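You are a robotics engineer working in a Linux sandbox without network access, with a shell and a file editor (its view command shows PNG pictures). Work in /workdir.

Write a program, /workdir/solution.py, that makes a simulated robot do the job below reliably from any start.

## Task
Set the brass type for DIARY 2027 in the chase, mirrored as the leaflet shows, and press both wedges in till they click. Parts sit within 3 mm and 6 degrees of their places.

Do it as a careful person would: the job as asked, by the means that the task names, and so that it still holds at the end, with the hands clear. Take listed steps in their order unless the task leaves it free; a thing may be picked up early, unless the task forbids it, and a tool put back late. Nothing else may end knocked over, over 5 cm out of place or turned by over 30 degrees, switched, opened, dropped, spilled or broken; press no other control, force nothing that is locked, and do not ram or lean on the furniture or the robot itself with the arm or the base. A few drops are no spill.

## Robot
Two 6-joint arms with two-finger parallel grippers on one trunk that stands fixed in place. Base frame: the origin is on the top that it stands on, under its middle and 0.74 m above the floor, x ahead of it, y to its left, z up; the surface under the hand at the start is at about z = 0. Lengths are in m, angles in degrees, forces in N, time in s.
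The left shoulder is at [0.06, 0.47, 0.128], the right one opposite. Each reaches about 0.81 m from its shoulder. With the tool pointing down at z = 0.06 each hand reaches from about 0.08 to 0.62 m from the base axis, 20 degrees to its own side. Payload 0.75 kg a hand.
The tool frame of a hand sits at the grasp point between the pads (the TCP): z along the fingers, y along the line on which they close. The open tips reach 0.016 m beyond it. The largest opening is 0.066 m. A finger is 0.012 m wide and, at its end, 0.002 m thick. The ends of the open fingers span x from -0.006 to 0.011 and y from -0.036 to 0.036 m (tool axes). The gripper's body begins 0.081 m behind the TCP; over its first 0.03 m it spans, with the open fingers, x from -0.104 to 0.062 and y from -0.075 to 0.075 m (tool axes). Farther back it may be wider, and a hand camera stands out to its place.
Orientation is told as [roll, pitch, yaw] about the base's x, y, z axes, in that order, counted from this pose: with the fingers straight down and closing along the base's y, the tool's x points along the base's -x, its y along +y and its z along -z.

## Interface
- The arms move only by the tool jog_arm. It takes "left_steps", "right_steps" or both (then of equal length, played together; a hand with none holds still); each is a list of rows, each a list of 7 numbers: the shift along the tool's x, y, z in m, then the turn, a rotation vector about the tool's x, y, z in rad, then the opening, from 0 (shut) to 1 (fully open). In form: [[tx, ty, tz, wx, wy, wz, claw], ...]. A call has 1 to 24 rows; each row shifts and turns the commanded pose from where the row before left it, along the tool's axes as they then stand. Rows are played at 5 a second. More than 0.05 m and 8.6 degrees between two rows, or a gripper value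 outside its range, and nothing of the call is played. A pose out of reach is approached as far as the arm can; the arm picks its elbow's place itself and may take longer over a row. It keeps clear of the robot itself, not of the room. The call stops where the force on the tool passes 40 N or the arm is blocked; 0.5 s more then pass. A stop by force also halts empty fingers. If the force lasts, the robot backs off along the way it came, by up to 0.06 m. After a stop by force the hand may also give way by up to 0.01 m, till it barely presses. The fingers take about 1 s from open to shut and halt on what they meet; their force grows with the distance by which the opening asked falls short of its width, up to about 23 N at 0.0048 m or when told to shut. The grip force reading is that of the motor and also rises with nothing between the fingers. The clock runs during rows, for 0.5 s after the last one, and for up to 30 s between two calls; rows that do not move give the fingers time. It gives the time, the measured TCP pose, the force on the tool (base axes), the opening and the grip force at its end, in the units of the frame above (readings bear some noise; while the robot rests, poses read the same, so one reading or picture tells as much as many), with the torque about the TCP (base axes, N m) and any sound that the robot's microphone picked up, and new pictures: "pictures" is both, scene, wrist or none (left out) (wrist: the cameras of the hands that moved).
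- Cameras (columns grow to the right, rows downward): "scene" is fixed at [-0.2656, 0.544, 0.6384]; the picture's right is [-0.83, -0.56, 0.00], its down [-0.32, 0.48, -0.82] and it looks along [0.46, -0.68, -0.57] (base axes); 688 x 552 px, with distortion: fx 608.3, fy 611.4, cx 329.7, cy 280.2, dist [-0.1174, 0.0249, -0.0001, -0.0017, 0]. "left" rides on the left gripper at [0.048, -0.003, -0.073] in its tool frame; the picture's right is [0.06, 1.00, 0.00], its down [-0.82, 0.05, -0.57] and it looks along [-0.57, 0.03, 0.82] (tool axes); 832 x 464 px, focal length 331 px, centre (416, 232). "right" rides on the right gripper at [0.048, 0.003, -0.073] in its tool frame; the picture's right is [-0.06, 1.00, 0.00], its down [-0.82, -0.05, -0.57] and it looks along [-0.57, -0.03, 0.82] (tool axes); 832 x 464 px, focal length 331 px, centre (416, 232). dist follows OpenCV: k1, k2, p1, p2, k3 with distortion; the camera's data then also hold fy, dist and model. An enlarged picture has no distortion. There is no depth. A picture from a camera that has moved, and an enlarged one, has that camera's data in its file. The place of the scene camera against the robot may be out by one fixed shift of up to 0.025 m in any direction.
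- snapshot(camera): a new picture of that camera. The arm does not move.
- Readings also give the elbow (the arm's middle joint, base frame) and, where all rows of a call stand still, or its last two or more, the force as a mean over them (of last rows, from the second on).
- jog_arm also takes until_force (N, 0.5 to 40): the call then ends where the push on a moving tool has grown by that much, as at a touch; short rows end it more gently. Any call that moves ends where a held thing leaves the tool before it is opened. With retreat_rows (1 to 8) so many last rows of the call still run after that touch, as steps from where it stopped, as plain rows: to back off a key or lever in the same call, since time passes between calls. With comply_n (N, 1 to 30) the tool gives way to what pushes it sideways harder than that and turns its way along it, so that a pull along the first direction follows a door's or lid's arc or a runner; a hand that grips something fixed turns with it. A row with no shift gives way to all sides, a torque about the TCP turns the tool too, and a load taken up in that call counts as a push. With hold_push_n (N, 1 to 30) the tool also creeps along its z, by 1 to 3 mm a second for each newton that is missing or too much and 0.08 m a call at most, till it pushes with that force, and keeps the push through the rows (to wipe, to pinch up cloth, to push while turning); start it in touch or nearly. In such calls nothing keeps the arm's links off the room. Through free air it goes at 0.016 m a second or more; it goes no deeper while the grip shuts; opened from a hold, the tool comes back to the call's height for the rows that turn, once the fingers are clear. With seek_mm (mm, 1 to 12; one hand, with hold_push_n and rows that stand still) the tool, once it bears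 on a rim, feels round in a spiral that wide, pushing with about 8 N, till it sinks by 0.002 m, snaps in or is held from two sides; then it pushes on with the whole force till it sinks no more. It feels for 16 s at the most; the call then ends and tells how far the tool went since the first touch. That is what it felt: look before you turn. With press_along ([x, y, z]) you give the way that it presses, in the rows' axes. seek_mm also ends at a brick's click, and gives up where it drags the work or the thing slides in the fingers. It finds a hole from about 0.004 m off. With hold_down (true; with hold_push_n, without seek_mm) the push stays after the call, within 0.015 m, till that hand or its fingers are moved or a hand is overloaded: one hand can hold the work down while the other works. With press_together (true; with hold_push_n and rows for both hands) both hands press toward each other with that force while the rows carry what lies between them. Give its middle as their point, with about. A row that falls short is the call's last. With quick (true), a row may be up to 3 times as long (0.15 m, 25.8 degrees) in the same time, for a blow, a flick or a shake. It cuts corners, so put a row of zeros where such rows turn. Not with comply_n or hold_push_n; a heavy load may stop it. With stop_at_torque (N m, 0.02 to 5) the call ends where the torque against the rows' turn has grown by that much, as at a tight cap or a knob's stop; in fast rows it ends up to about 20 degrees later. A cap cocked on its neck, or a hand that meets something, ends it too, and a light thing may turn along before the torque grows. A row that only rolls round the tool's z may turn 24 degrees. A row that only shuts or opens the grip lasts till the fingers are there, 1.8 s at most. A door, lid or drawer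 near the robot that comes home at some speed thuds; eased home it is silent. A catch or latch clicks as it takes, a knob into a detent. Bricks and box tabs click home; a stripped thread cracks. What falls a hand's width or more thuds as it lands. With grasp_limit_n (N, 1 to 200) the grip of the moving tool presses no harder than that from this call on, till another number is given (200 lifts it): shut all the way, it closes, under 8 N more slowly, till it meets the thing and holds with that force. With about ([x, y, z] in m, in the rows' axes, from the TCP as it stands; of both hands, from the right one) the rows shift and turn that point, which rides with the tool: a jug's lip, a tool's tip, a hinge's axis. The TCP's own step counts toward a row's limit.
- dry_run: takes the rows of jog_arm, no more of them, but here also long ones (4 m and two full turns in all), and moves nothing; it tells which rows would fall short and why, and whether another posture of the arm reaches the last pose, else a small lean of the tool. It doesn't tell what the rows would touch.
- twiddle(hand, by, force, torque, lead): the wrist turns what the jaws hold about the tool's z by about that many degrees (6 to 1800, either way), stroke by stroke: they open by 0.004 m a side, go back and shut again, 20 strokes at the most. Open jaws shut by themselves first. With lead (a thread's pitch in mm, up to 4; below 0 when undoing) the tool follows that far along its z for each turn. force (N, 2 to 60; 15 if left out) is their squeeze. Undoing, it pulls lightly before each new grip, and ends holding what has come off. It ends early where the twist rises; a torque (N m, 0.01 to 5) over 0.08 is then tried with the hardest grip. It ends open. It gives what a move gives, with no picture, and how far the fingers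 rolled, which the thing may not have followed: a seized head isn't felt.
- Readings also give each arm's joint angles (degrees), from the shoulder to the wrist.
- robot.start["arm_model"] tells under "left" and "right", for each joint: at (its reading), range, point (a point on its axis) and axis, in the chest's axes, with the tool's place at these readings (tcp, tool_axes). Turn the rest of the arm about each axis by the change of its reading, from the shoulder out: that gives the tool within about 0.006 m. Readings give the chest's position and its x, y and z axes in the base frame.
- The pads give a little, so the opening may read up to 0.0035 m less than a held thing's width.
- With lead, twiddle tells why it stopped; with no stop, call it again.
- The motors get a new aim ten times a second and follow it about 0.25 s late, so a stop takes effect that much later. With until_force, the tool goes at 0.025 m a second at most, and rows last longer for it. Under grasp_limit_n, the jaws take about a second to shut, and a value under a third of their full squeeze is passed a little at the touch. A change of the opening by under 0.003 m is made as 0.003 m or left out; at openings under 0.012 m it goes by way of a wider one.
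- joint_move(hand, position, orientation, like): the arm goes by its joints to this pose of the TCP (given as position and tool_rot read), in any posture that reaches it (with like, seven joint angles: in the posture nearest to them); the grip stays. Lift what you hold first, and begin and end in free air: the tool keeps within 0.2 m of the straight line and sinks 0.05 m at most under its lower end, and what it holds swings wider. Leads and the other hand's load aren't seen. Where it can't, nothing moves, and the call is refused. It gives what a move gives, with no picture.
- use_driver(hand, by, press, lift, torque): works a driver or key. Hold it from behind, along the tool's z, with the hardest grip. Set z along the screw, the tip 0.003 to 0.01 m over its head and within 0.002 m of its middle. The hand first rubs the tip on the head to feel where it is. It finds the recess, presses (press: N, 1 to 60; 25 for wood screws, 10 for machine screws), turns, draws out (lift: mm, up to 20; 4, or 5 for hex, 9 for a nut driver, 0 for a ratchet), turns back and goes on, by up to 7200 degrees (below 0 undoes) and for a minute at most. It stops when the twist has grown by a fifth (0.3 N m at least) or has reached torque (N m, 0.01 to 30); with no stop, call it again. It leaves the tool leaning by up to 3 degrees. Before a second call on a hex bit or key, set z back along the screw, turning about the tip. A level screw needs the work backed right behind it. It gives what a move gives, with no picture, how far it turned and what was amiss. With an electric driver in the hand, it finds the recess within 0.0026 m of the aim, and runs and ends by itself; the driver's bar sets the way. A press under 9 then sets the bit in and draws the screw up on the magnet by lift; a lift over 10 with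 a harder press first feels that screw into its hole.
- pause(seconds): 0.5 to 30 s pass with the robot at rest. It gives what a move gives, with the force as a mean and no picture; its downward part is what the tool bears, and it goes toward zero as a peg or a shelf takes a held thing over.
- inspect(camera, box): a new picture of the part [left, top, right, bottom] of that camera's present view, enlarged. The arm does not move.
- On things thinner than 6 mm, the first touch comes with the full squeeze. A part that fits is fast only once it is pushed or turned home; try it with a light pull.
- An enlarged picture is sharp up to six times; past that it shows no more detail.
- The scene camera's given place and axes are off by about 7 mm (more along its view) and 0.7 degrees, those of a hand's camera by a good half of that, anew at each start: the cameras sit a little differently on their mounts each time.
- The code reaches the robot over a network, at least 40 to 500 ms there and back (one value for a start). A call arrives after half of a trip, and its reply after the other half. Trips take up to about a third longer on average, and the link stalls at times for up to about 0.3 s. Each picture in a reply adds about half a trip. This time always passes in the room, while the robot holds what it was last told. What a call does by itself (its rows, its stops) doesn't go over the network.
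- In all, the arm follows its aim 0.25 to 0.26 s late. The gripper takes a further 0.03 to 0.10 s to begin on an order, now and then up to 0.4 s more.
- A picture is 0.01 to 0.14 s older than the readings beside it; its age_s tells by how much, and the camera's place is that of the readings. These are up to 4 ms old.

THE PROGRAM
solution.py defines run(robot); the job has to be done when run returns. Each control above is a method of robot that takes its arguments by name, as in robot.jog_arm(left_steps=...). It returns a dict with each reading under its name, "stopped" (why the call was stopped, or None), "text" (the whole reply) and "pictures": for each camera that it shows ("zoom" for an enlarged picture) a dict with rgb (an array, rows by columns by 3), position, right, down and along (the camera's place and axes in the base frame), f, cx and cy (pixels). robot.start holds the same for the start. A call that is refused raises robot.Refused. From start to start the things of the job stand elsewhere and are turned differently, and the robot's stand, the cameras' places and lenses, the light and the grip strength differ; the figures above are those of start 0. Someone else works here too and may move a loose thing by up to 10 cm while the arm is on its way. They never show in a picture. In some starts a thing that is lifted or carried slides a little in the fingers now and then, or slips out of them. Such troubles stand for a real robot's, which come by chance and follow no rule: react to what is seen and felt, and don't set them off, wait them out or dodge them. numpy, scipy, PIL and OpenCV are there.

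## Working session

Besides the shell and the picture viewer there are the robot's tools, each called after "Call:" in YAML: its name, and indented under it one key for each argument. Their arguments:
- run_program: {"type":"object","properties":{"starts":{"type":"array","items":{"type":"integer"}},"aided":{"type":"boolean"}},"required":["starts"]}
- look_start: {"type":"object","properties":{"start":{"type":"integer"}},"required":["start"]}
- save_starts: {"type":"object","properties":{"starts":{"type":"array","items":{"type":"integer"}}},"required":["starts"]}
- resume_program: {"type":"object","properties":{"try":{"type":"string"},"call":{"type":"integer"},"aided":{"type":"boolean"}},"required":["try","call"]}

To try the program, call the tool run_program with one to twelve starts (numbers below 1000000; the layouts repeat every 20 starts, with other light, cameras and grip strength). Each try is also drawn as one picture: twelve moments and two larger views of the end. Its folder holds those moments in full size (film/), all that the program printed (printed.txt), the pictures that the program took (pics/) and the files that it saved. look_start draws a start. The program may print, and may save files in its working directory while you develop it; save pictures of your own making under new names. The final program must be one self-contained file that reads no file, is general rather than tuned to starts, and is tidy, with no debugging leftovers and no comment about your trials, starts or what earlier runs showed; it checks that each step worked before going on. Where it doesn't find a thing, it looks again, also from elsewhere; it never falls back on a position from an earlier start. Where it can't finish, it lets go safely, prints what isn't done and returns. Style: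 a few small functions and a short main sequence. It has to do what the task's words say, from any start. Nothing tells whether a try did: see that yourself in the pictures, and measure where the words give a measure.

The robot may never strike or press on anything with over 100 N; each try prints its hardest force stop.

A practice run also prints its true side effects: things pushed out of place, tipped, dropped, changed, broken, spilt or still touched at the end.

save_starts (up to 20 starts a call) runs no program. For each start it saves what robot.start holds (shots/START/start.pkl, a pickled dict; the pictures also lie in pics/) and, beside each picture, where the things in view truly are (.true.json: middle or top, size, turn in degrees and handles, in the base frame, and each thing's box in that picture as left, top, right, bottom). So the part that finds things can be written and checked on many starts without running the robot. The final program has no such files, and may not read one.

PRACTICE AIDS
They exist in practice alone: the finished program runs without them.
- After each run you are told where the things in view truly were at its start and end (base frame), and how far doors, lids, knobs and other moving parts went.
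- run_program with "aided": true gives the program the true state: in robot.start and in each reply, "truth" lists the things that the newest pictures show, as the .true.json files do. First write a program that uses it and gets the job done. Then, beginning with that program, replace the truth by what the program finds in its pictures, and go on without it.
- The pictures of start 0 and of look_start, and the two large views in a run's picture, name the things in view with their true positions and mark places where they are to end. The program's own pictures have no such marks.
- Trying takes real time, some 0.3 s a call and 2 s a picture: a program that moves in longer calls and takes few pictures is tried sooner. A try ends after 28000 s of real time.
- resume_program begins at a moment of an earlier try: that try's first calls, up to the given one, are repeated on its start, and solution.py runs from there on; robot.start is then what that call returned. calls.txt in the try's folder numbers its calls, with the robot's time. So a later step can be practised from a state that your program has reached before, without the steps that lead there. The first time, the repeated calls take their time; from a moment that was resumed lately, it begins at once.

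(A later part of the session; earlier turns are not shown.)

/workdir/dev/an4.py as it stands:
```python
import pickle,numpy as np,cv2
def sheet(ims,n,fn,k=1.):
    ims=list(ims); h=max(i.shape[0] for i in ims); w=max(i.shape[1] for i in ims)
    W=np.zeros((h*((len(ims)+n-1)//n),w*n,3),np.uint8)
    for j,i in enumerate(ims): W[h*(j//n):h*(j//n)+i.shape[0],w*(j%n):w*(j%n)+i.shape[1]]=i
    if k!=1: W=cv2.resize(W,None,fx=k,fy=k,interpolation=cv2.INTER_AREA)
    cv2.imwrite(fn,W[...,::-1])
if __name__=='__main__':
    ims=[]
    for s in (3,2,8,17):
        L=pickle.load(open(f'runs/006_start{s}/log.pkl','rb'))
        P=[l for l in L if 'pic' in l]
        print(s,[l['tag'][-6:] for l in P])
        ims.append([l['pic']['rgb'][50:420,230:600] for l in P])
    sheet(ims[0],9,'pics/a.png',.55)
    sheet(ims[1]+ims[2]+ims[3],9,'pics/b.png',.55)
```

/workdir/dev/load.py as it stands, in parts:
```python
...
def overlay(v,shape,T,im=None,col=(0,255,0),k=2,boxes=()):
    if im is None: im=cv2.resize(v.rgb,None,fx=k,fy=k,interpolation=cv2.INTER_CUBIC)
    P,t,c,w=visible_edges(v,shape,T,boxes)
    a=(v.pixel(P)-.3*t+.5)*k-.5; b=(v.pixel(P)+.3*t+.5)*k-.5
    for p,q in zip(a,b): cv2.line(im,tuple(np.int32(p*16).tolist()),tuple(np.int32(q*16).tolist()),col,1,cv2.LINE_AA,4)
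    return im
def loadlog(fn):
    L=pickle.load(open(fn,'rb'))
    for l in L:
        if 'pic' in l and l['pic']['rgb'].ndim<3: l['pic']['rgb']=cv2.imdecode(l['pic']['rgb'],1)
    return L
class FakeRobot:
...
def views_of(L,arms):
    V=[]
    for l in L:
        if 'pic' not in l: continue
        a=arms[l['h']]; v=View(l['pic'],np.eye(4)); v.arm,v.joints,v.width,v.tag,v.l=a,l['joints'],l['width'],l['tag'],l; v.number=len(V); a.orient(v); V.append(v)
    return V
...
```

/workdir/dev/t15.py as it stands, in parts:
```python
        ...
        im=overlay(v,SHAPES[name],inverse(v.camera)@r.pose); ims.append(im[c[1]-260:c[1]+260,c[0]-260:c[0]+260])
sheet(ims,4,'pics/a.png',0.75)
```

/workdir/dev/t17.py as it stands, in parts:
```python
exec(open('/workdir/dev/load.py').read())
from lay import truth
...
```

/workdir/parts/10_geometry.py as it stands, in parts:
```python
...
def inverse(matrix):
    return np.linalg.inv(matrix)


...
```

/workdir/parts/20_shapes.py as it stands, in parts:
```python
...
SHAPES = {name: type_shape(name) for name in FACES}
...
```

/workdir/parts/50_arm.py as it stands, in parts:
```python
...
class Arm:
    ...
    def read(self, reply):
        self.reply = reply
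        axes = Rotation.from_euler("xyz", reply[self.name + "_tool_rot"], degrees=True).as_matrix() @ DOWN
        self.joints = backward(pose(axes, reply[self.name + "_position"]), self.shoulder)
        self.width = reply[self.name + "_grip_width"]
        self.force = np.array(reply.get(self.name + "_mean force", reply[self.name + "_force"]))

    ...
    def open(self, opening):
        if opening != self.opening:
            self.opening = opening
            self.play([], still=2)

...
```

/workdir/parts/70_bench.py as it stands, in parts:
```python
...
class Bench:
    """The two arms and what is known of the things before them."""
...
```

```bash
cd /workdir && cat > dev/w.py <<'EOF'
# usage: w.py run cols scale n n n ...  (overlays held piece and chase as known before the look)
exec(open('/workdir/dev/load.py').read())
ims=[]
for spec in sys.argv[3:]:
    run,ns=spec.split(':'); L=loadlog(f'runs/{run}/log.pkl'); b=Bench(FakeRobot(0)); arms={a.name:a for a in b.arms}
    for n in map(int,ns.split(',')):
        l=L[n]; a=arms[l['h']]; a.mount,a.offsets,a.tip=l['mount'],l['offsets'],l['tip']; v=views_of([l],arms)[0]
        nx=L[n+1] if 'pic' in L[n+1] else l
        im=v.rgb.copy(); ch=nx['chase']; boxes=[(inverse(v.camera)@ch@T,-SHAPES[m].half,SHAPES[m].half) for m,T in l['placed']]
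        if l['held']:
            T=inverse(a.mount)@(nx['in_hand'] if nx['held'] else l['in_hand']); overlay(v,SHAPES[l['held']],T,im,(0,255,255),1); boxes.append((T,-SHAPES[l['held']].half,SHAPES[l['held']].half))
        overlay(v,SHAPES['chase'],inverse(v.camera)@ch,im,(0,255,0),1,boxes)
        cv2.putText(im,f"{run[-2:]} {n} {l['tag']}",(5,20),0,.6,(255,255,255),2); ims.append(im)
sheet(ims,int(sys.argv[1]),'pics/a.png',float(sys.argv[2]))
EOF
grep -n -A32 '^I ' runs/011_start9/notes.txt | head -34 | cut -c1-150; python dev/w.py 3 0.7 011_start9:41,42,45,151,156,169 011_start18:170 011_start0:154,149
```

```text
27:I right [ 203.8 -137.8   11.3   -0.1    0.1   62.1] seat [ 0. -0. -1.] 314
28-   hover 38 0.51 [ 0.2  0.6  0.3 -0.   0.1 -0.4]
29-   gripped 0.0245 [ 0.1  0.1  0.4  0.3  0.1 -0.3]
30-   held 39 0.59 36 [ 0.  -0.  -0.1  0.1  0.6 -0.4] 0.0245
31-   held 40 0.55 36 [ 0.1  0.  -0.1  0.1  0.  -0.1] 0.0245
32-   chase 40 0.44 112 [-0.02  0.69  0.22 -0.12 -0.01 -0.15]
33-   error [-0.79 -0.61 48.35  0.05 -0.21  0.23] [-1.6 -4.7 -1.8]
34-   held 41 0.6 36 [-0.  -0.   0.1 -0.1  0.   0.1] 0.0245
35-   chase 41 0.43 66 [ 0.14 -0.01 -0.06 -0.02  0.04 -0.07]
36-   error [-1.96  0.65 27.72 -0.06 -0.14  0.08] [-0.6 -0.7 -2.1]
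37-   held 42 0.53 36 [ 0.2 -0.   0.1  0.1  1.2  0.1] 0.0245
38-   chase 42 0.46 48 [-0.14  0.22  0.26  0.05  0.13  0.04]
39-   error [-1.05  1.15 13.65  0.16 -1.08 -0.29] [ 2.7  5.6 -1. ]
40-   held 43 0.54 36 [-0.   0.   0.  -0.2 -0.1 -0. ] 0.0245
41-   chase 43 0.38 52 [ 0.07  0.01  0.21 -0.02 -0.08 -0.06]
42-   error [-0.86 -0.5  13.32 -0.39 -0.17  0.36] [0.2 1.7 0.3]
43-   held 44 0.53 36 [ 0.1 -0.   0.   0.   0.4  0. ] 0.0245
44-   chase 44 0.42 54 [-0.2  -0.31  0.07  0.02  0.11  0.09]
45-   error [-1.35 -0.22 13.7   0.03 -0.35 -0.17] [-1.  -3.6 -0.6]
46-   down [-0.69  0.42 -3.1 ] [0.7 0.5 1.3]
47-   down [-0.49 -0.06 -7.7 ] [1.  0.7 1.8]
48-   down [ -0.8    0.29 -11.69] [0.4 1.4 0.5]
49-   held 45 0.5 36 [ 0.  -0.  -0.2  0.  -0.5 -0. ] 0.0245
50-   chase 45 0.41 43 [-0.11  0.26 -0.02  0.07 -0.05 -0.04]
51-   error [-1.92  0.24  2.19  0.14  0.18 -0.02] [0.4 1.4 0.5]
52-   held 46 0.48 36 [-0.4  0.   0.  -0.  -2.  -0. ] 0.0245
53-   chase 46 0.38 43 [ 0.14 -0.08 -0.11  0.02  0.04  0.1 ]
54-   error [-1.5   0.25  2.8   0.17  2.13  0.  ] [ 2.   5.2 -0.9]
55-   chase 47 0.53 125 [-0.09 -0.22 -0.66 -0.17 -0.2  -0.06]
56-   placed I 0.61 [-1.1  0.3  2.3  0.   0.6 -0.2]
57-   examine A 49 [35.1] [0.54] [ 209.4  263.3   11.8    0.     0.1 -178.6]
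58-A left [ 209.4  263.3   11.8    0.     0.1 -178.6] seat [ 0. -0. -1.] 402
59-   hover 50 0.48 [0.4 1.  0.5 0.  0.  0.1]
```

View /workdir/pics/a.png

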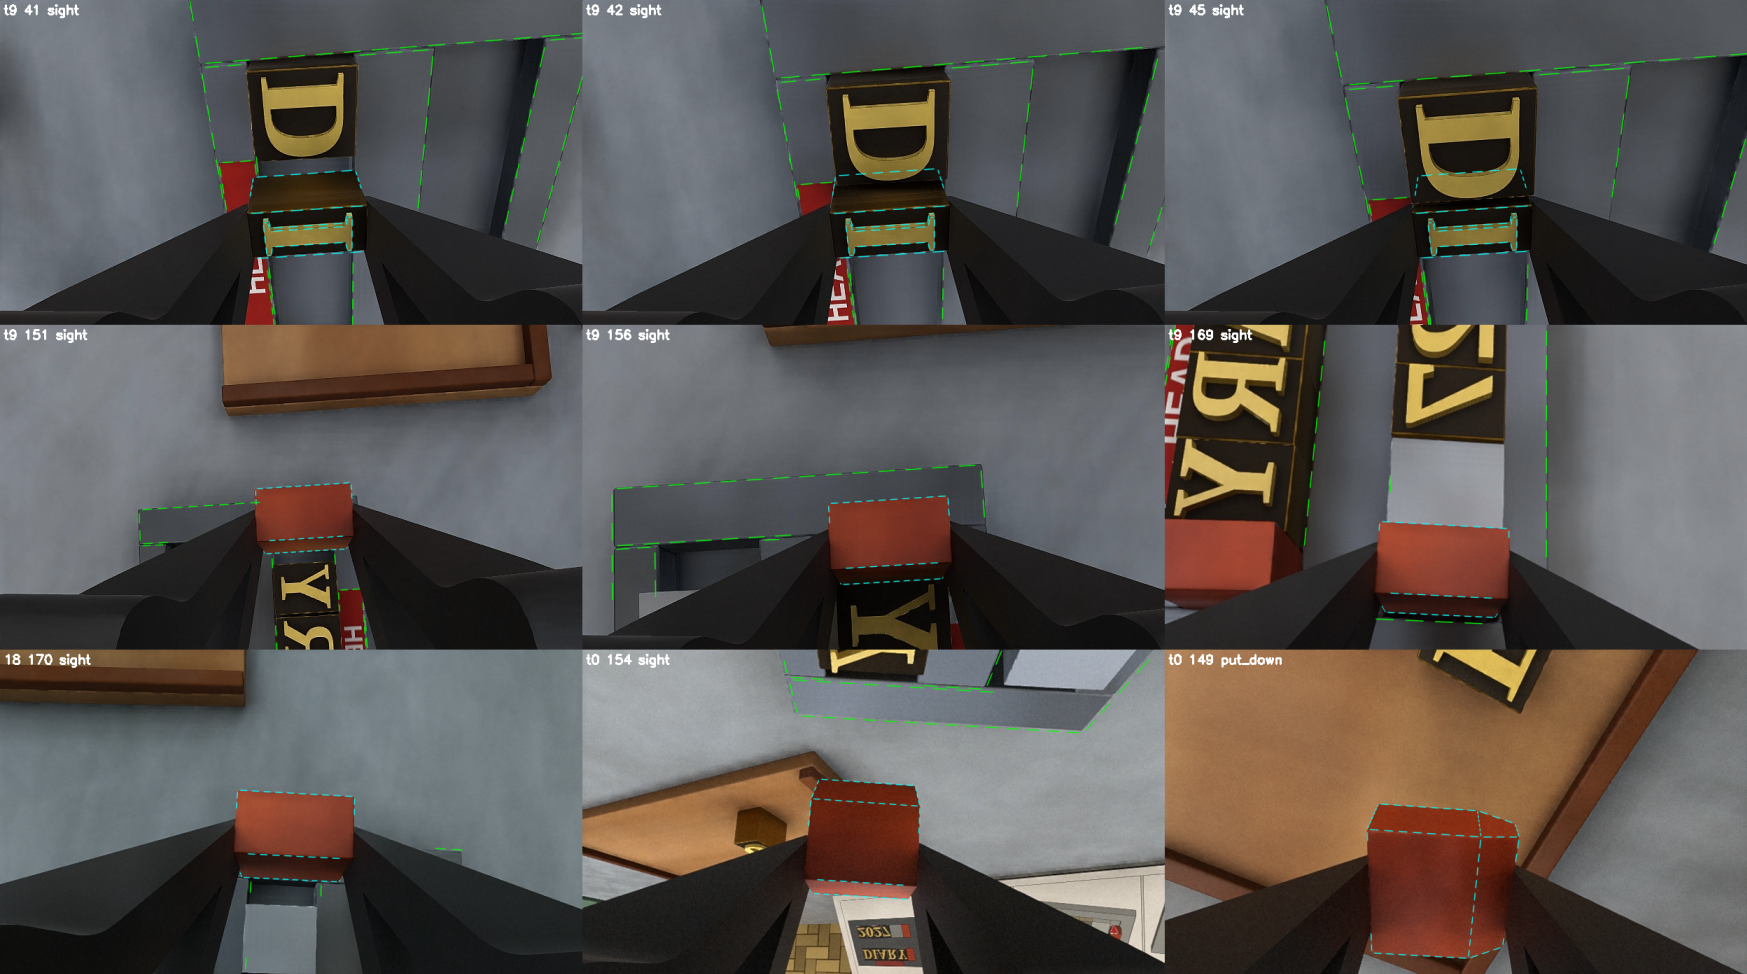

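```bash
cd /workdir; ls; wc -l parts/*.py dev/*; cat parts/00_head.py parts/10_geometry.py parts/20_shapes.py
```

```text
dev
lay.py
parts
pics
runs
shots
solution.py
start0
      12 parts/00_head.py
      63 parts/10_geometry.py
      34 parts/15_faces.py
     105 parts/20_shapes.py
     130 parts/30_fit.py
      50 parts/40_kinematics.py
     104 parts/45_room.py
     132 parts/50_arm.py
      75 parts/60_chase.py
      53 parts/62_plan_view.py
     123 parts/64_pieces.py
     150 parts/70_bench.py
     101 parts/72_examine.py
      92 parts/80_plan.py
     148 parts/85_handle.py
      81 parts/90_main.py
      13 dev/an1.py
      24 dev/an10.py
      39 dev/an11.py
      22 dev/an12.py
      11 dev/an13.py
      10 dev/an2.py
      25 dev/an3.py
      16 dev/an4.py
       5 dev/an5.py
      27 dev/an6.py
      20 dev/an7.py
      28 dev/an8.py
       8 dev/an9.py
      32 dev/base0.py
      28 dev/base1.py
       5 dev/build.py
    5446 dev/calib.pkl
    1998 dev/chasefits.pkl
    2149 dev/chasefits2.pkl
   37714 dev/glyphims.pkl
      34 dev/glyphs.pkl
      18 dev/kin0.py
      40 dev/load.py
      34 dev/logging.inc
      14 dev/mkglyphs.py
      34 dev/p_back.py
      18 dev/p_exam.py
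       8 dev/p_survey.py
      13 dev/plot.py
      24 dev/t1.py
      19 dev/t10.py
      16 dev/t11.py
      30 dev/t12.py
      24 dev/t13.py
      19 dev/t14.py
      13 dev/t15.py
      17 dev/t16.py
      36 dev/t17.py
       9 dev/t18.py
       4 dev/t2.py
      21 dev/t3.py
      21 dev/t4.py
       9 dev/t5.py
      16 dev/t6.py
       7 dev/t7.py
      24 dev/t8.py
       7 dev/t9.py
       3 dev/v.py
      68 dev/vis0.py
      14 dev/w.py
   49687 total
"""Sets DIARY 2027 in the chase and locks both lines with their wedges."""
import functools
import itertools
import re
from types import SimpleNamespace

import cv2
import numpy as np
from numpy.linalg import norm
from scipy.optimize import least_squares
from scipy.spatial import ConvexHull
from scipy.spatial.transform import Rotation


# ---------------------------------------------------------------- geometry

MM = 1e-3
DEG = np.pi / 180
X, Y, Z = np.eye(3)


def pose(rotation=np.eye(3), position=(0, 0, 0)):
    matrix = np.zeros(np.shape(rotation)[:-2] + (4, 4))
    matrix[..., :3, :3], matrix[..., :3, 3], matrix[..., 3, 3] = rotation, position, 1
    return matrix


def rotation_of(vector):
    return cv2.Rodrigues(np.asarray(vector, float))[0]


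def vector_of(matrix):
    return Rotation.from_matrix(matrix[:3, :3]).as_rotvec()


def shift(x=0.0, y=0.0, z=0.0):
    return pose(position=(x, y, z))


def turn(axis, angle):
    return pose(rotation_of(axis * angle))


def inverse(matrix):
    return np.linalg.inv(matrix)


def apply(matrix, points):
    return np.asarray(points) @ matrix[:3, :3].T + matrix[:3, 3]


def nudge(matrix, step):
    """Shifts a pose by step[:3] and turns it about its own origin by step[3:]."""
    return pose(rotation_of(step[3:]) @ matrix[:3, :3], matrix[:3, 3] + step[:3])


def step_between(a, b):
    return np.r_[b[:3, 3] - a[:3, 3], vector_of(b @ inverse(a))]


def gap_between(a, b):
    step = step_between(a, b)
    return norm(step[:3]), norm(step[3:])


def unit(vectors):
    return vectors / np.maximum(norm(vectors, axis=-1, keepdims=True), 1e-12)


def heading(matrix):
    return np.arctan2(matrix[1, 0], matrix[0, 0])


def corners(low, high):
    return np.array(list(itertools.product(*zip(low, high))))


# ---------------------------------------------------------------- shapes

ANY = np.zeros(3)
DARKER = np.array([-0.4, -0.4, -0.2])
LESS_RED = np.array([-1.0, 1.0, 0.0])


def edge_rows(a, b, left, right, outline, crease, length, weight=1.0):
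    """Cuts an edge into short pieces.

    Seen from outside, the face with the normal `left` lies to the left of a -> b. `outline` and
    `crease` say how the colour changes on leaving that face, when one face or both are in view.
    """
    a, b = np.asarray(a, float), np.asarray(b, float)
    count = max(1, round(norm(b - a) / length))
    along = (b - a) / count
    return [np.r_[a + along * (k + 0.5), along, left, right, outline, crease, weight * min(1, norm(along) / length)]
            for k in range(count)]


def ring(points):
    return zip(points, np.roll(points, -1, 0))


def rectangle(x0, x1, y0, y1, z):
    return np.array([[x0, y0, z], [x1, y0, z], [x1, y1, z], [x0, y1, z]])


def flat_edges(points, contrast, length, weight=1.0):
    return [row for a, b in ring(points) for row in edge_rows(a, b, Z, Z, contrast, contrast, length, weight)]


def chase_shape():
    """The top of the chase: two end bars, three long bars and the HEAD label."""
    bevel = 0.45
    bars = [(-70.5, -54.5, -48, 48), (54.5, 70.5, -48, 48),
            (-54.5, 54.5, -48, -36), (-54.5, 54.5, -10, 10), (-54.5, 54.5, 36, 48)]
    rows = flat_edges(rectangle(-30, 30, 37, 47, 20.1) * MM, LESS_RED, 5 * MM)
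    for x0, x1, y0, y1 in bars:
        rows += flat_edges(rectangle(x0 + bevel, x1 - bevel, y0 + bevel, y1 - bevel, 20) * MM, DARKER, 7 * MM)
    return SimpleNamespace(edges=np.array(rows), faint=0.02, slack=0.2 * MM)


def solid_edges(points, outline, crease, length, weight=1.0):
    """The edges of the convex body that has these corners."""
    hull = ConvexHull(points)
    normals = hull.equations[:, :3]
    rows = []
    for face, others in enumerate(hull.neighbors):
        for k, other in enumerate(others):
            if other > face and normals[face] @ normals[other] < 0.999:
                a, b = points[np.delete(hull.simplices[face], k)]
                if np.cross(normals[face], b - a) @ (points[hull.simplices[face, k]] - a) < 0:
                    a, b = b, a
                rows += edge_rows(a, b, normals[face], normals[other], outline, crease, length, weight)
    return rows


def type_shape(name):
    rings = [np.array([point.split(",") for point in text.split()], float) / 10 for text in FACES[name].split("/")]
    half = np.array([round(np.ptp(rings[0][:, 0]) * 2) / 4 + 1.5, 12.5, 11.5]) * MM
    face, shoulder = 11.5 * MM, 10 * MM
    rows = []
    for a, b in itertools.chain(*[ring(points * MM) for points in rings]):
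        wall = unit(np.cross(np.r_[b - a, 0], Z))
        rows += edge_rows(np.r_[a, face], np.r_[b, face], Z, wall, DARKER, DARKER, 3 * MM)
        rows += edge_rows(np.r_[b, shoulder], np.r_[a, shoulder], wall, wall, DARKER, DARKER, 3 * MM, 0.3)
    x, y = half[:2]
    body = np.r_[rectangle(-x, x, -y, y, shoulder - 0.2 * MM), rectangle(-x, x, -y, y, -10.7 * MM)]
    rows += solid_edges(body, ANY, ANY, 4 * MM, 0.6)
    turns = [0, np.pi] if name in "I0" else [0]
    return SimpleNamespace(edges=np.array(rows), faint=0.03, slack=0.16 * MM, half=half, rings=rings,
                           twins=[turn(Z, angle) for angle in turns], core=(body[4] + 0.4 * MM, body[2] - 0.4 * MM))


def quad_shape():
    half = np.array([12, 12.5, 10]) * MM
    rows = solid_edges(corners(-half, half), ANY, ANY, 4 * MM)
    return SimpleNamespace(edges=np.array(rows), faint=0.008, slack=0.2 * MM, half=half,
                           twins=[np.eye(4)] + [turn(axis, np.pi) for axis in (X, Y, Z)])


def wedge_shape():
    body = np.r_[rectangle(-7, 7, -12.5, 12.5, 13), rectangle(-7, 7, -12.5, 12.5, -6),
                 rectangle(-3.5, 3.5, -11.65, 11.65, -13)] * MM
    edges = np.array(solid_edges(body, LESS_RED, ANY, 2.5 * MM))
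    return SimpleNamespace(edges=edges, faint=0.02, slack=0.12 * MM, half=np.array([7, 12.5, 13]) * MM,
                           twins=[np.eye(4), turn(Z, np.pi)])


def finger_shape(opening):
    """The outline of both fingertips as a hand's camera sees it, about the middle of the tips."""
    outline = np.array([[-14.1, 2.5, -25], [-5.1, 0, 0], [5.1, 0, 0], [5.1, 1.5, 0], [8.9, 10.5, -20]]) * MM
    rows = []
    for side in (1, -1):
        points = (outline + [0, opening / 2 - 0.15 * MM, 0]) * [1, side, 1]
        for a, b, weight in zip(points, points[1:], (0.5, 2, 2, 0.2)):
            rows += edge_rows(a, b, X - Z, X - Z, side * DARKER, side * DARKER, 2 * MM, weight)
    return SimpleNamespace(edges=np.array(rows), faint=0.05, slack=0.1 * MM)


SHAPES = {name: type_shape(name) for name in FACES}
SHAPES.update(quad=quad_shape(), wedge=wedge_shape(), chase=chase_shape(), brass=SimpleNamespace(half=np.full(3, 13 * MM)))
```

```bash
cd /workdir; cat parts/30_fit.py parts/40_kinematics.py parts/45_room.py parts/50_arm.py
```

```text
# ---------------------------------------------------------------- fitting shapes to pictures

class View:
    """A hand camera's picture, its colours as log ratios, and that camera's pose in the base frame."""

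    def __init__(self, picture, camera):
        self.rgb, self.f, self.camera = picture["rgb"], picture["f"], camera
        self.centre = np.array([picture["cx"], picture["cy"]]) - 0.5
        self.smooth = cv2.GaussianBlur(self.rgb.astype(np.float32), (0, 0), 0.7)
        self.log = np.log(self.smooth + 20)
        self.free = np.ones(self.rgb.shape[:2], np.uint8)
        ratios = -np.diff(np.log(cv2.GaussianBlur(self.smooth, (0, 0), 0.7) + 8), axis=2)
        neutral = (np.abs(ratios).max(2) < 0.22) & (self.smooth[..., 1] > 65)
        cast = np.median(ratios[neutral][::7], axis=0) if neutral.sum() > 3000 else 0
        self.redness, self.yellowness = np.moveaxis(ratios - cast, 2, 0)
        self.grey = np.maximum(np.abs(self.redness), np.abs(self.yellowness)) < 0.2

    def pixel(self, points):
        """Pixels of points that are given in the camera's frame."""
        return points[..., :2] / np.maximum(points[..., 2:], 1e-4) * self.f + self.centre

    def on_plane(self, pixels, height):
        flat = (np.asarray(pixels, float) - self.centre) / self.f
        rays = np.concatenate([flat, np.ones_like(flat[..., :1])], -1) @ self.camera[:3, :3].T
        eye = self.camera[:3, 3]
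        return eye + rays * (height - eye[2]) / np.minimum(rays[..., 2:], -1e-3)

    def shows(self, spot, radius):
        """Tells whether a cube about a point of the base frame is all in the free part of the picture."""
        pixels = self.pixel(apply(inverse(self.camera), spot + corners([-radius] * 3, [radius] * 3)))
        return sample(self.free, np.clip(pixels, -9, 9999), cv2.INTER_NEAREST).all()

    def hide(self, points):
        outline = cv2.convexHull(self.pixel(points).astype(np.int32))
        cv2.fillConvexPoly(self.free, outline, 0)


def sample(image, pixels, mode=cv2.INTER_LINEAR):
    grid = pixels.reshape(len(pixels), -1, 2).astype(np.float32)
    return cv2.remap(image, grid, None, mode).reshape(pixels.shape[:-1] + image.shape[2:])


def behind(points, box):
    """Tells which points of the camera's frame lie behind a box (pose, low, high)."""
    to_box = inverse(box[0])
    eye = to_box[:3, 3]
    rays = apply(to_box, points) - eye + 1e-12
    crossings = np.array([(box[1] - eye) / rays, (box[2] - eye) / rays])
    enter, leave = crossings.min(0).max(1), crossings.max(0).min(1)
    return (enter < leave) & (enter < 1) & (leave > 0)


def visible_edges(view, shape, place, boxes):
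    """Gives the middles, picture tangents, expected contrasts and weights of the edges in view."""
    middle, along, left, right, outline, crease = shape.edges[:, :18].reshape(-1, 6, 3).transpose(1, 0, 2)
    sight = unit(inverse(place)[:3, 3] - middle)
    sees_left, sees_right = (left * sight).sum(1) > 0.03, (right * sight).sum(1) > 0.03
    contrast = np.where((sees_left & sees_right)[:, None], crease, outline * np.where(sees_left, 1, -1)[:, None])
    points = apply(place, middle)
    tangent = view.pixel(apply(place, middle + along / 2)) - view.pixel(apply(place, middle - along / 2))
    keep = (sees_left | sees_right) & (points[:, 2] > 0.02) & (norm(tangent, axis=1) > 0.4)
    keep &= sample(view.free, view.pixel(points), cv2.INTER_NEAREST) > 0
    for box in list(boxes) + ([(place, *shape.core)] if hasattr(shape, "core") else []):
        keep &= ~behind(points, box)
    return points[keep], tangent[keep], contrast[keep], shape.edges[keep, 18]


def edge_peaks(view, pixels, tangent, normal, contrast, reach, faint):
    """Looks across each edge for the steps in the picture that could be it."""
    pitch = max(0.5, reach / 30)
    across = np.arange(-int(reach / pitch) - 3, int(reach / pitch) + 4) * pitch
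    grid = (pixels[:, None, None] + across[:, None, None] * normal[:, None, None]
            + np.linspace(-0.42, 0.42, 7)[:, None] * tangent[:, None, None])
    light = ((sample(view.smooth, grid) + 20) ** 2).mean(2)
    slope = np.gradient(light, pitch, axis=1) / cv2.blur(2 * light, (int(14 / pitch) | 1, 1))
    slope -= 0.7 * cv2.blur(slope, (int(12 / pitch) | 1, 1))
    energy = cv2.GaussianBlur((slope ** 2).mean(2), (int(4 / pitch) | 1, 1), 1 / pitch)
    signed = np.maximum((slope * contrast[:, None]).sum(2), 0)
    response = np.where(contrast.any(1)[:, None], signed, np.sqrt(energy))
    clear = cv2.erode(sample(view.free, grid, cv2.INTER_NEAREST).min(2), np.ones((1, 7), np.uint8))
    before, here, after = response[:, :-2], response[:, 1:-1], response[:, 2:]
    strength = here / (here + faint) * ((here > before) & (here >= after)) * clear[:, 1:-1]
    offset = across[1:-1] + pitch * 0.5 * (before - after) / np.minimum(before - 2 * here + after, -1e-9)
    best = np.argsort(-strength, axis=1)[:, :5]
    return np.take_along_axis(offset, best, 1), np.take_along_axis(strength, best, 1) ** 2


def consensus(offset, strength, weight, jacobian, prior, pull, reach, floor, tries):
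    """Finds, from many starts, the step of the pose that puts most edges on a peak."""
    rng = np.random.default_rng(0)
    spread = np.linalg.inv(prior + jacobian.T @ jacobian / len(jacobian) / (0.35 * reach) ** 2 * 3)
    steps = rng.multivariate_normal(np.zeros(6), spread, tries, method="cholesky")
    steps[0] = 0
    outer = (jacobian[:, :, None] * jacobian[:, None]).reshape(-1, 36)
    for width in np.geomspace(max(0.3 * reach, floor), floor, 7).tolist() + [floor] * 2:
        miss = offset - (steps @ jacobian.T)[..., None]
        fit = strength / (1 + (miss / width) ** 2) ** 2
        pick = fit.argmax(2)
        trust = fit.max(2) * weight / width ** 2
        aim = offset[np.arange(len(offset)), pick]
        information = (trust @ outer).reshape(-1, 6, 6) + prior
        steps = np.linalg.solve(information, ((trust * aim) @ jacobian + prior @ pull)[..., None])[..., 0]
    support = (fit.max(2) * weight).sum(1)
    best = np.argmax(support - 0.5 * np.einsum("mi,ij,mj->m", steps - pull, prior, steps - pull))
    return steps[best], support[best], information[best]


def fit_shape(view, shape, guess, reach=3 * MM, spread=(10 * MM, 6 * DEG), boxes=(), tries=24):
    """Refines the pose of a shape in the camera's frame until its edges lie on those in the picture."""
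    prior = np.diag(1 / np.repeat(spread, 3) ** 2) if np.size(spread) == 2 else spread
    found = SimpleNamespace(pose=guess, score=0.0, seen=0.0, information=prior)
    for reach in (reach, max(reach / 3, 0.8 * MM), 0.6 * MM):
        points, tangent, contrast, weight = visible_edges(view, shape, found.pose, boxes)
        if len(points) < 8:
            found.score = 0.0
            break
        normal = unit(tangent[:, ::-1] * [-1, 1])
        scale = view.f / points[:, 2].mean()
        pixels = max(reach * scale, 3.0)
        offset, strength = edge_peaks(view, view.pixel(points), tangent, normal, contrast, pixels, shape.faint)
        slope = np.c_[normal, -(normal * points[:, :2]).sum(1) / points[:, 2]] * view.f / points[:, 2:]
        jacobian = np.c_[slope, np.cross(points - found.pose[:3, 3], slope)]
        step, support, found.information = consensus(
            offset, strength, weight, jacobian, prior, step_between(found.pose, guess),
            pixels, max(1.0, shape.slack * scale), tries)
        found.pose, found.score, found.seen = nudge(found.pose, step), support / weight.sum(), weight.sum()
        tries = max(1, tries // 4)
    return found


# ---------------------------------------------------------------- kinematics

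UPPER_ARM, KINK, FOREARM, WRIST = np.hypot(0.3, 0.06), np.arctan2(0.06, 0.3), 0.3, 0.1997
JOINT_LOW = np.radians([-150, -95, 31, -110, 14, -168])
JOINT_HIGH = np.radians([150, 66, 168, 110, 121, 168])
DOWN = np.diag([-1.0, 1.0, -1.0])
FULL_OPENING = 66 * MM
TIP = shift(3.5 * MM, 0, 15.7 * MM)


def spin(axis, angles):
    """Rotation matrices about one of the three axes, for an array of angles."""
    i, j = (axis + 1) % 3, (axis + 2) % 3
    matrices = np.zeros(np.shape(angles) + (3, 3))
    matrices[..., axis, axis] = 1
    matrices[..., i, i] = matrices[..., j, j] = np.cos(angles)
    matrices[..., j, i] = np.sin(angles)
    matrices[..., i, j] = -np.sin(angles)
    return matrices


def forward(joints, shoulder):
    """Gives the tool's pose and the elbow's position."""
    q = np.moveaxis(joints, -1, 0)
    elbow = shoulder + (spin(2, q[0]) @ spin(1, q[1] + KINK))[..., 2] * UPPER_ARM
    forearm = spin(2, q[0]) @ spin(1, q[1] + q[2])
    axes = forearm @ spin(2, q[3]) @ spin(1, q[4]) @ spin(2, q[5])
    return pose(axes, elbow + forearm[..., 2] * FOREARM + axes[..., 2] * WRIST), elbow


def backward(tool, shoulder):
    """Gives the joints for a tool pose; out of reach, the elbow comes out straight."""
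    x, y, z = np.moveaxis(tool[..., :3, 3] - WRIST * tool[..., :3, 2] - shoulder, -1, 0)
    bend = np.arccos(np.clip((x * x + y * y + z * z - UPPER_ARM ** 2 - FOREARM ** 2) / (2 * UPPER_ARM * FOREARM), -1, 1))
    lean = np.arctan2(np.hypot(x, y), z) - np.arctan2(FOREARM * np.sin(bend), UPPER_ARM + FOREARM * np.cos(bend))
    waist = np.arctan2(y, x)
    m = np.swapaxes(spin(2, waist) @ spin(1, lean + bend), -1, -2) @ tool[..., :3, :3]
    return np.stack([waist, lean - KINK, bend + KINK, np.arctan2(m[..., 1, 2], m[..., 0, 2]),
                     np.arccos(np.clip(m[..., 2, 2], -1, 1)), np.arctan2(m[..., 2, 1], -m[..., 2, 0])], -1)


def leeway(joints):
    """The angle that is left to the nearest joint limit."""
    return np.minimum(joints - JOINT_LOW, JOINT_HIGH - joints).min(-1)


def eased(count):
    return (1 - np.cos(np.linspace(0, np.pi, count + 1)[1:])) / 2


# ---------------------------------------------------------------- keeping clear of things

def block(frame, half, radius=0.0):
    """An obstacle: a box about a pose, rounded off by a radius."""
    return SimpleNamespace(pose=frame, half=np.array(half, float), radius=radius)


def fixtures():
    """The table, the post in the middle of the robot and the two arm bases."""
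    blocks = [block(shift(0.3, 0, -0.5), [1, 1, 0.5]), block(shift(0, 0, 0.03), [0, 0, 0.045], 0.047),
              block(shift(0, 0, 0.1) @ turn(Y, -18 * DEG) @ shift(z=0.3), [0, 0, 0.3], 0.03)]
    for y in (0.47, -0.47):
        blocks += [block(shift(0.06, y, 0.06), [0, 0, 0.06], 0.065), block(shift(0.06, y, -0.05), [0.01, 0.01, 0], 0.1)]
    return blocks


def finger_section(height):
    """How far a finger extends along x and y, at a height above its end (mm)."""
    return (-5.1 - 0.36 * height, 5.1 + 0.19 * height), (0.1 * height, min(1.5 + 0.5 * height, 42))


def balls_in(low, high, radius):
    axes = [np.linspace(a + radius, b - radius, int((b - a) / radius / 1.8) + 1) for a, b in zip(low, high)]
    return [[*centre, radius + 4] for centre in itertools.product(*axes)]


@functools.lru_cache
def hand_balls(opening):
    """Balls (x, y, z, radius) that fill the hand, in the grip's frame."""
    balls = (balls_in([-33, -75, -130], [27, 75, -95], 14) + balls_in([-107, -38, -155], [-25, 38, -97], 14)
             + balls_in([22, -24, -130], [59, 24, -86], 12) + [[0, 0, z, 42] for z in (-150, -185, -216)])
    for height in (0, 3, 6, 10, 15, 20, 26, 33, 41, 50, 60, 72, 85):
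        (x0, x1), (y0, y1) = finger_section(height)
        radius = 0.12 * height
        for x, y, side in itertools.product(np.linspace(x0 + radius, x1 - radius, 3), (y0 + radius, y1 - radius), (1, -1)):
            balls.append([x, side * (opening / MM / 2 + y), -height, radius])
    return np.array(balls) * MM


def distances(points, radii, blocks, far=30 * MM):
    """How far each ball is from the nearest block, up to `far`."""
    nearest = np.full(points.shape[:-1], far)
    radii = np.broadcast_to(radii, nearest.shape)
    low, high = points.reshape(-1, 3).min(0), points.reshape(-1, 3).max(0)
    for item in blocks:
        extent = np.abs(item.pose[:3, :3]) @ item.half + item.radius + far
        centre = item.pose[:3, 3]
        if np.all(centre + extent + radii.max() > low) and np.all(centre - extent - radii.max() < high):
            near = points[..., 2] - radii < centre[2] + extent[2]
            outside = np.abs((points[near] - centre) @ item.pose[:3, :3]) - item.half
            distance = norm(np.maximum(outside, 0), axis=1) + np.minimum(outside.max(1), 0)
            nearest[near] = np.minimum(nearest[near], distance - item.radius - radii[near])
    return nearest


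def hand_clearance(grips, opening, blocks, load=np.zeros((0, 4))):
    balls = np.r_[hand_balls(opening), load]
    points = balls[:, :3] @ np.swapaxes(grips[:, :3, :3], 1, 2) + grips[:, None, :3, 3]
    return distances(points, balls[:, 3], blocks).min(1)


def forearm_clearance(arm, joints, blocks):
    tools, elbows = forward(joints + arm.offsets, arm.shoulder)
    wrists = tools[:, :3, 3] - WRIST * tools[:, :3, 2]
    return distances(np.linspace(elbows, wrists, 6), 0.04, blocks).min(0)


def clearance(arm, joints, blocks):
    load = np.zeros((0, 4))
    if arm.held:
        half = SHAPES[arm.held.name].half
        load = np.c_[apply(arm.in_hand, corners(-half, half)), np.full(8, 2 * MM)]
    return np.minimum(hand_clearance(arm.grip(joints), arm.opening, blocks, load), forearm_clearance(arm, joints, blocks))


def route(arm, goal, blocks):
    """Gives joint angles to sweep through, ending at the goal, that keep the arm clear."""
    start = arm.joints
    margins = np.minimum(clearance(arm, np.array([start, goal]), blocks) - 2 * MM, 15 * MM)

    def passable(way):
        path = np.concatenate([np.linspace(a, b, int(np.abs(b - a).max() / (2.5 * DEG)) + 3)
                               for a, b in zip([start] + way, way)])
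        spots = arm.grip(path)[:, :3, 3]
        needed = np.min([margin + 0.1 * norm(spots - end, axis=1) for margin, end in zip(margins, spots[[0, -1]])], 0)
        return (leeway(path).min() > min(0, *leeway(path[[0, -1]])) - 2 * DEG
                and np.all(clearance(arm, path, blocks) >= np.minimum(needed, 15 * MM)))

    def ways():
        yield [goal]
        for rise in (0.03, 0.06, 0.1, 0.15):
            lifted = [arm.solve(shift(z=rise) @ arm.grip(joints)) for joints in (start, goal)]
            yield [(start + goal + lifted[0] + lifted[1]) / 4 - [0, rise, 0, 0, 0, 0], goal]
            yield lifted + [goal]
        rng = np.random.default_rng(0)
        for scale in np.linspace(0.1, 0.5, 200):
            yield [start + (goal - start) * part + rng.normal(0, scale, 6) for part in (0.2, 0.8)] + [goal]

    for way in ways():
        if passable(way):
            return way
    raise Trouble(f"no clear way for the {arm.name} arm")


# ---------------------------------------------------------------- the arms

class Trouble(Exception):
    """A step did not go as planned."""


class Arm:
    """One arm. Its poses are those of the grip: the middle between the ends of the two fingers."""

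    def __init__(self, robot, name):
        self.robot, self.name, self.side = robot, name, 1 if name == "left" else -1
        self.shoulder = np.array([0.06, 0.47 * self.side, 0.128])
        self.offsets, self.tip = np.zeros(6), TIP
        self.lag = np.radians([[0.2, 2.0, 0.8, 0.3, 0.3, 0.3], [-0.2, 0.3, -0.25, -0.3, -0.3, -0.3]])
        self.opening, self.held, self.synced = FULL_OPENING, None, False
        self.read(robot.start)
        self.command = self.joints.copy()
        picture = robot.start["pictures"][name]
        axes = np.c_[picture["right"], picture["down"], picture["along"]]
        self.mount = inverse(self.grip()) @ pose(Rotation.from_matrix(axes).as_matrix(), picture["position"])
        self.focal, self.frame = picture["f"], np.array(picture["rgb"].shape[1::-1])

    def read(self, reply):
        self.reply = reply
        axes = Rotation.from_euler("xyz", reply[self.name + "_tool_rot"], degrees=True).as_matrix() @ DOWN
        self.joints = backward(pose(axes, reply[self.name + "_position"]), self.shoulder)
        self.width = reply[self.name + "_grip_width"]
        self.force = np.array(reply.get(self.name + "_mean force", reply[self.name + "_force"]))

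    def grip(self, joints=None):
        return forward((self.joints if joints is None else joints) + self.offsets, self.shoulder)[0] @ self.tip

    def solve(self, grip):
        return backward(grip @ inverse(self.tip), self.shoulder) - self.offsets

    def sync(self):
        """Makes the commanded pose known again by a joint move to a pose just above the present one."""
        joints = np.clip(self.joints - [0, 2 * DEG, 0, 0, 0, 0], JOINT_LOW, JOINT_HIGH)
        tool = forward(joints, self.shoulder)[0]
        like = np.insert(np.degrees(joints) * [-self.side, 1, 1, -self.side, 1, -self.side], 2, 0)
        angles = Rotation.from_matrix(tool[:3, :3] @ DOWN).as_euler("xyz", degrees=True)
        self.read(self.robot.joint_move(hand=self.name, position=tool[:3, 3].tolist(), orientation=angles.tolist(),
                                        like=like.tolist()))
        self.command, self.synced = joints, not self.reply["stopped"]

    def play(self, commands, still=1):
        """Sends commanded joint angles as rows of tool steps."""
        rows = []
        for aim in commands:
            count = int((np.abs(aim - self.command) / np.radians([3, 3, 3.5, 6, 6, 8])).max()) + 1
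            while True:
                tools = forward(np.linspace(self.command, aim, count + 1), self.shoulder)[0]
                steps = np.array([np.r_[step[:3, 3], vector_of(step)] for step in inverse(tools[:-1]) @ tools[1:]])
                if norm(steps[:, :3], axis=1).max() < 0.048 and norm(steps[:, 3:], axis=1).max() < 8.4 * DEG:
                    break
                count += 1
            rows += steps.tolist()
            self.command = aim
        rows = [row + [self.opening / FULL_OPENING] for row in rows + [[0.0] * 6] * still]
        for part in np.array_split(rows, (len(rows) + 23) // 24):
            self.read(self.robot.jog_arm(**{self.name + "_steps": part.tolist()}))
            if self.reply["stopped"]:
                self.command, self.synced = self.joints - self.lag[1], False
                raise Trouble(f"the {self.name} arm was stopped: {self.reply['stopped']}")

    def follow(self, path, still=1, free=True):
        """Moves through joint angles, leading each joint by the lag that it shows in free air."""
        commands, command, last, sense = [], self.command, self.joints, np.full(6, -1)
        for joints in path:
            moves = np.abs(joints - last) > 0.025 * DEG
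            sense = np.where(moves, joints > last, sense)
            command = np.where(moves, joints - self.lag[sense, range(6)], command)
            last = np.where(moves, joints, last)
            commands.append(command)
        self.play(commands, still)
        for joint in np.flatnonzero((sense >= 0) & free):
            self.lag[sense[joint], joint] = self.joints[joint] - self.command[joint]

    def sweep(self, goal, pace=1.0):
        """Goes straight through joint space, starting and ending gently."""
        gap = goal - self.joints
        rows = max((np.abs(gap) / np.radians([2, 2, 2.3, 4, 4, 5])).max() / pace, 1)
        self.follow(self.joints + eased(int(np.ceil(rows)))[:, None] * gap)

    def slide(self, goal, stride=8 * MM, free=True):
        """Moves the grip along a straight line."""
        start = self.grip()
        step = step_between(start, goal)
        count = int(np.ceil(max(norm(step[:3]) / stride, norm(step[3:]) / (3 * DEG), 1)))
        self.follow(self.solve(np.array([nudge(start, step * part) for part in eased(count)])), free=free)

    def settle(self, goal, tolerance=0.5 * MM, tries=6):
        """Slides to a pose and corrects what the joints' friction leaves over."""
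        for _ in range(tries):
            self.slide(goal)
            step = step_between(self.grip(), goal)
            if norm(step * [1, 1, 0.5, 0.015, 0.015, 0.02]) < tolerance:
                break

    def open(self, opening):
        if opening != self.opening:
            self.opening = opening
            self.play([], still=2)

    def look(self, zoom=1, middle=(416, 116)):
        if zoom == 1:
            picture = self.robot.snapshot(camera=self.name)["pictures"][self.name]
        else:
            size = np.rint(self.frame / zoom)
            low = np.rint(np.clip(np.array(middle) - size / 2, 0, self.frame - size))
            picture = self.robot.inspect(camera=self.name, box=np.r_[low, low + size].astype(int).tolist())
            picture = picture["pictures"]["zoom"]
        view = View(picture, self.grip() @ self.mount)
        view.arm, view.joints, view.width = self, self.joints, self.width
        self.orient(view)
        return view

    def orient(self, view):
        """Gives a view its camera's pose and blanks the fingers, by the present calibration."""
        view.camera = self.grip(view.joints) @ self.mount
        view.free[:] = 1
        finger = np.array([[x, y, -height] for height in (0, 70) for x, y in itertools.product(*finger_section(height))])
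        finger = (finger[:, None] + corners([-0.5, -0.3, 0], [0.5, 0.5, 0.5])).reshape(-1, 3) * MM
        for side in (1, -1):
            view.hide(apply(inverse(self.mount), (finger + Y * view.width / 2) * [1, side, 1]))

    def aimed(self, target, distance, axes, row=90):
        """The grip's poses, one for each set of axes, that have a target in the free part of the picture."""
        sight = unit(np.array([0, row - self.frame[1] / 2, self.focal])) * distance
        return pose(axes, target - axes @ apply(self.mount, sight))
```

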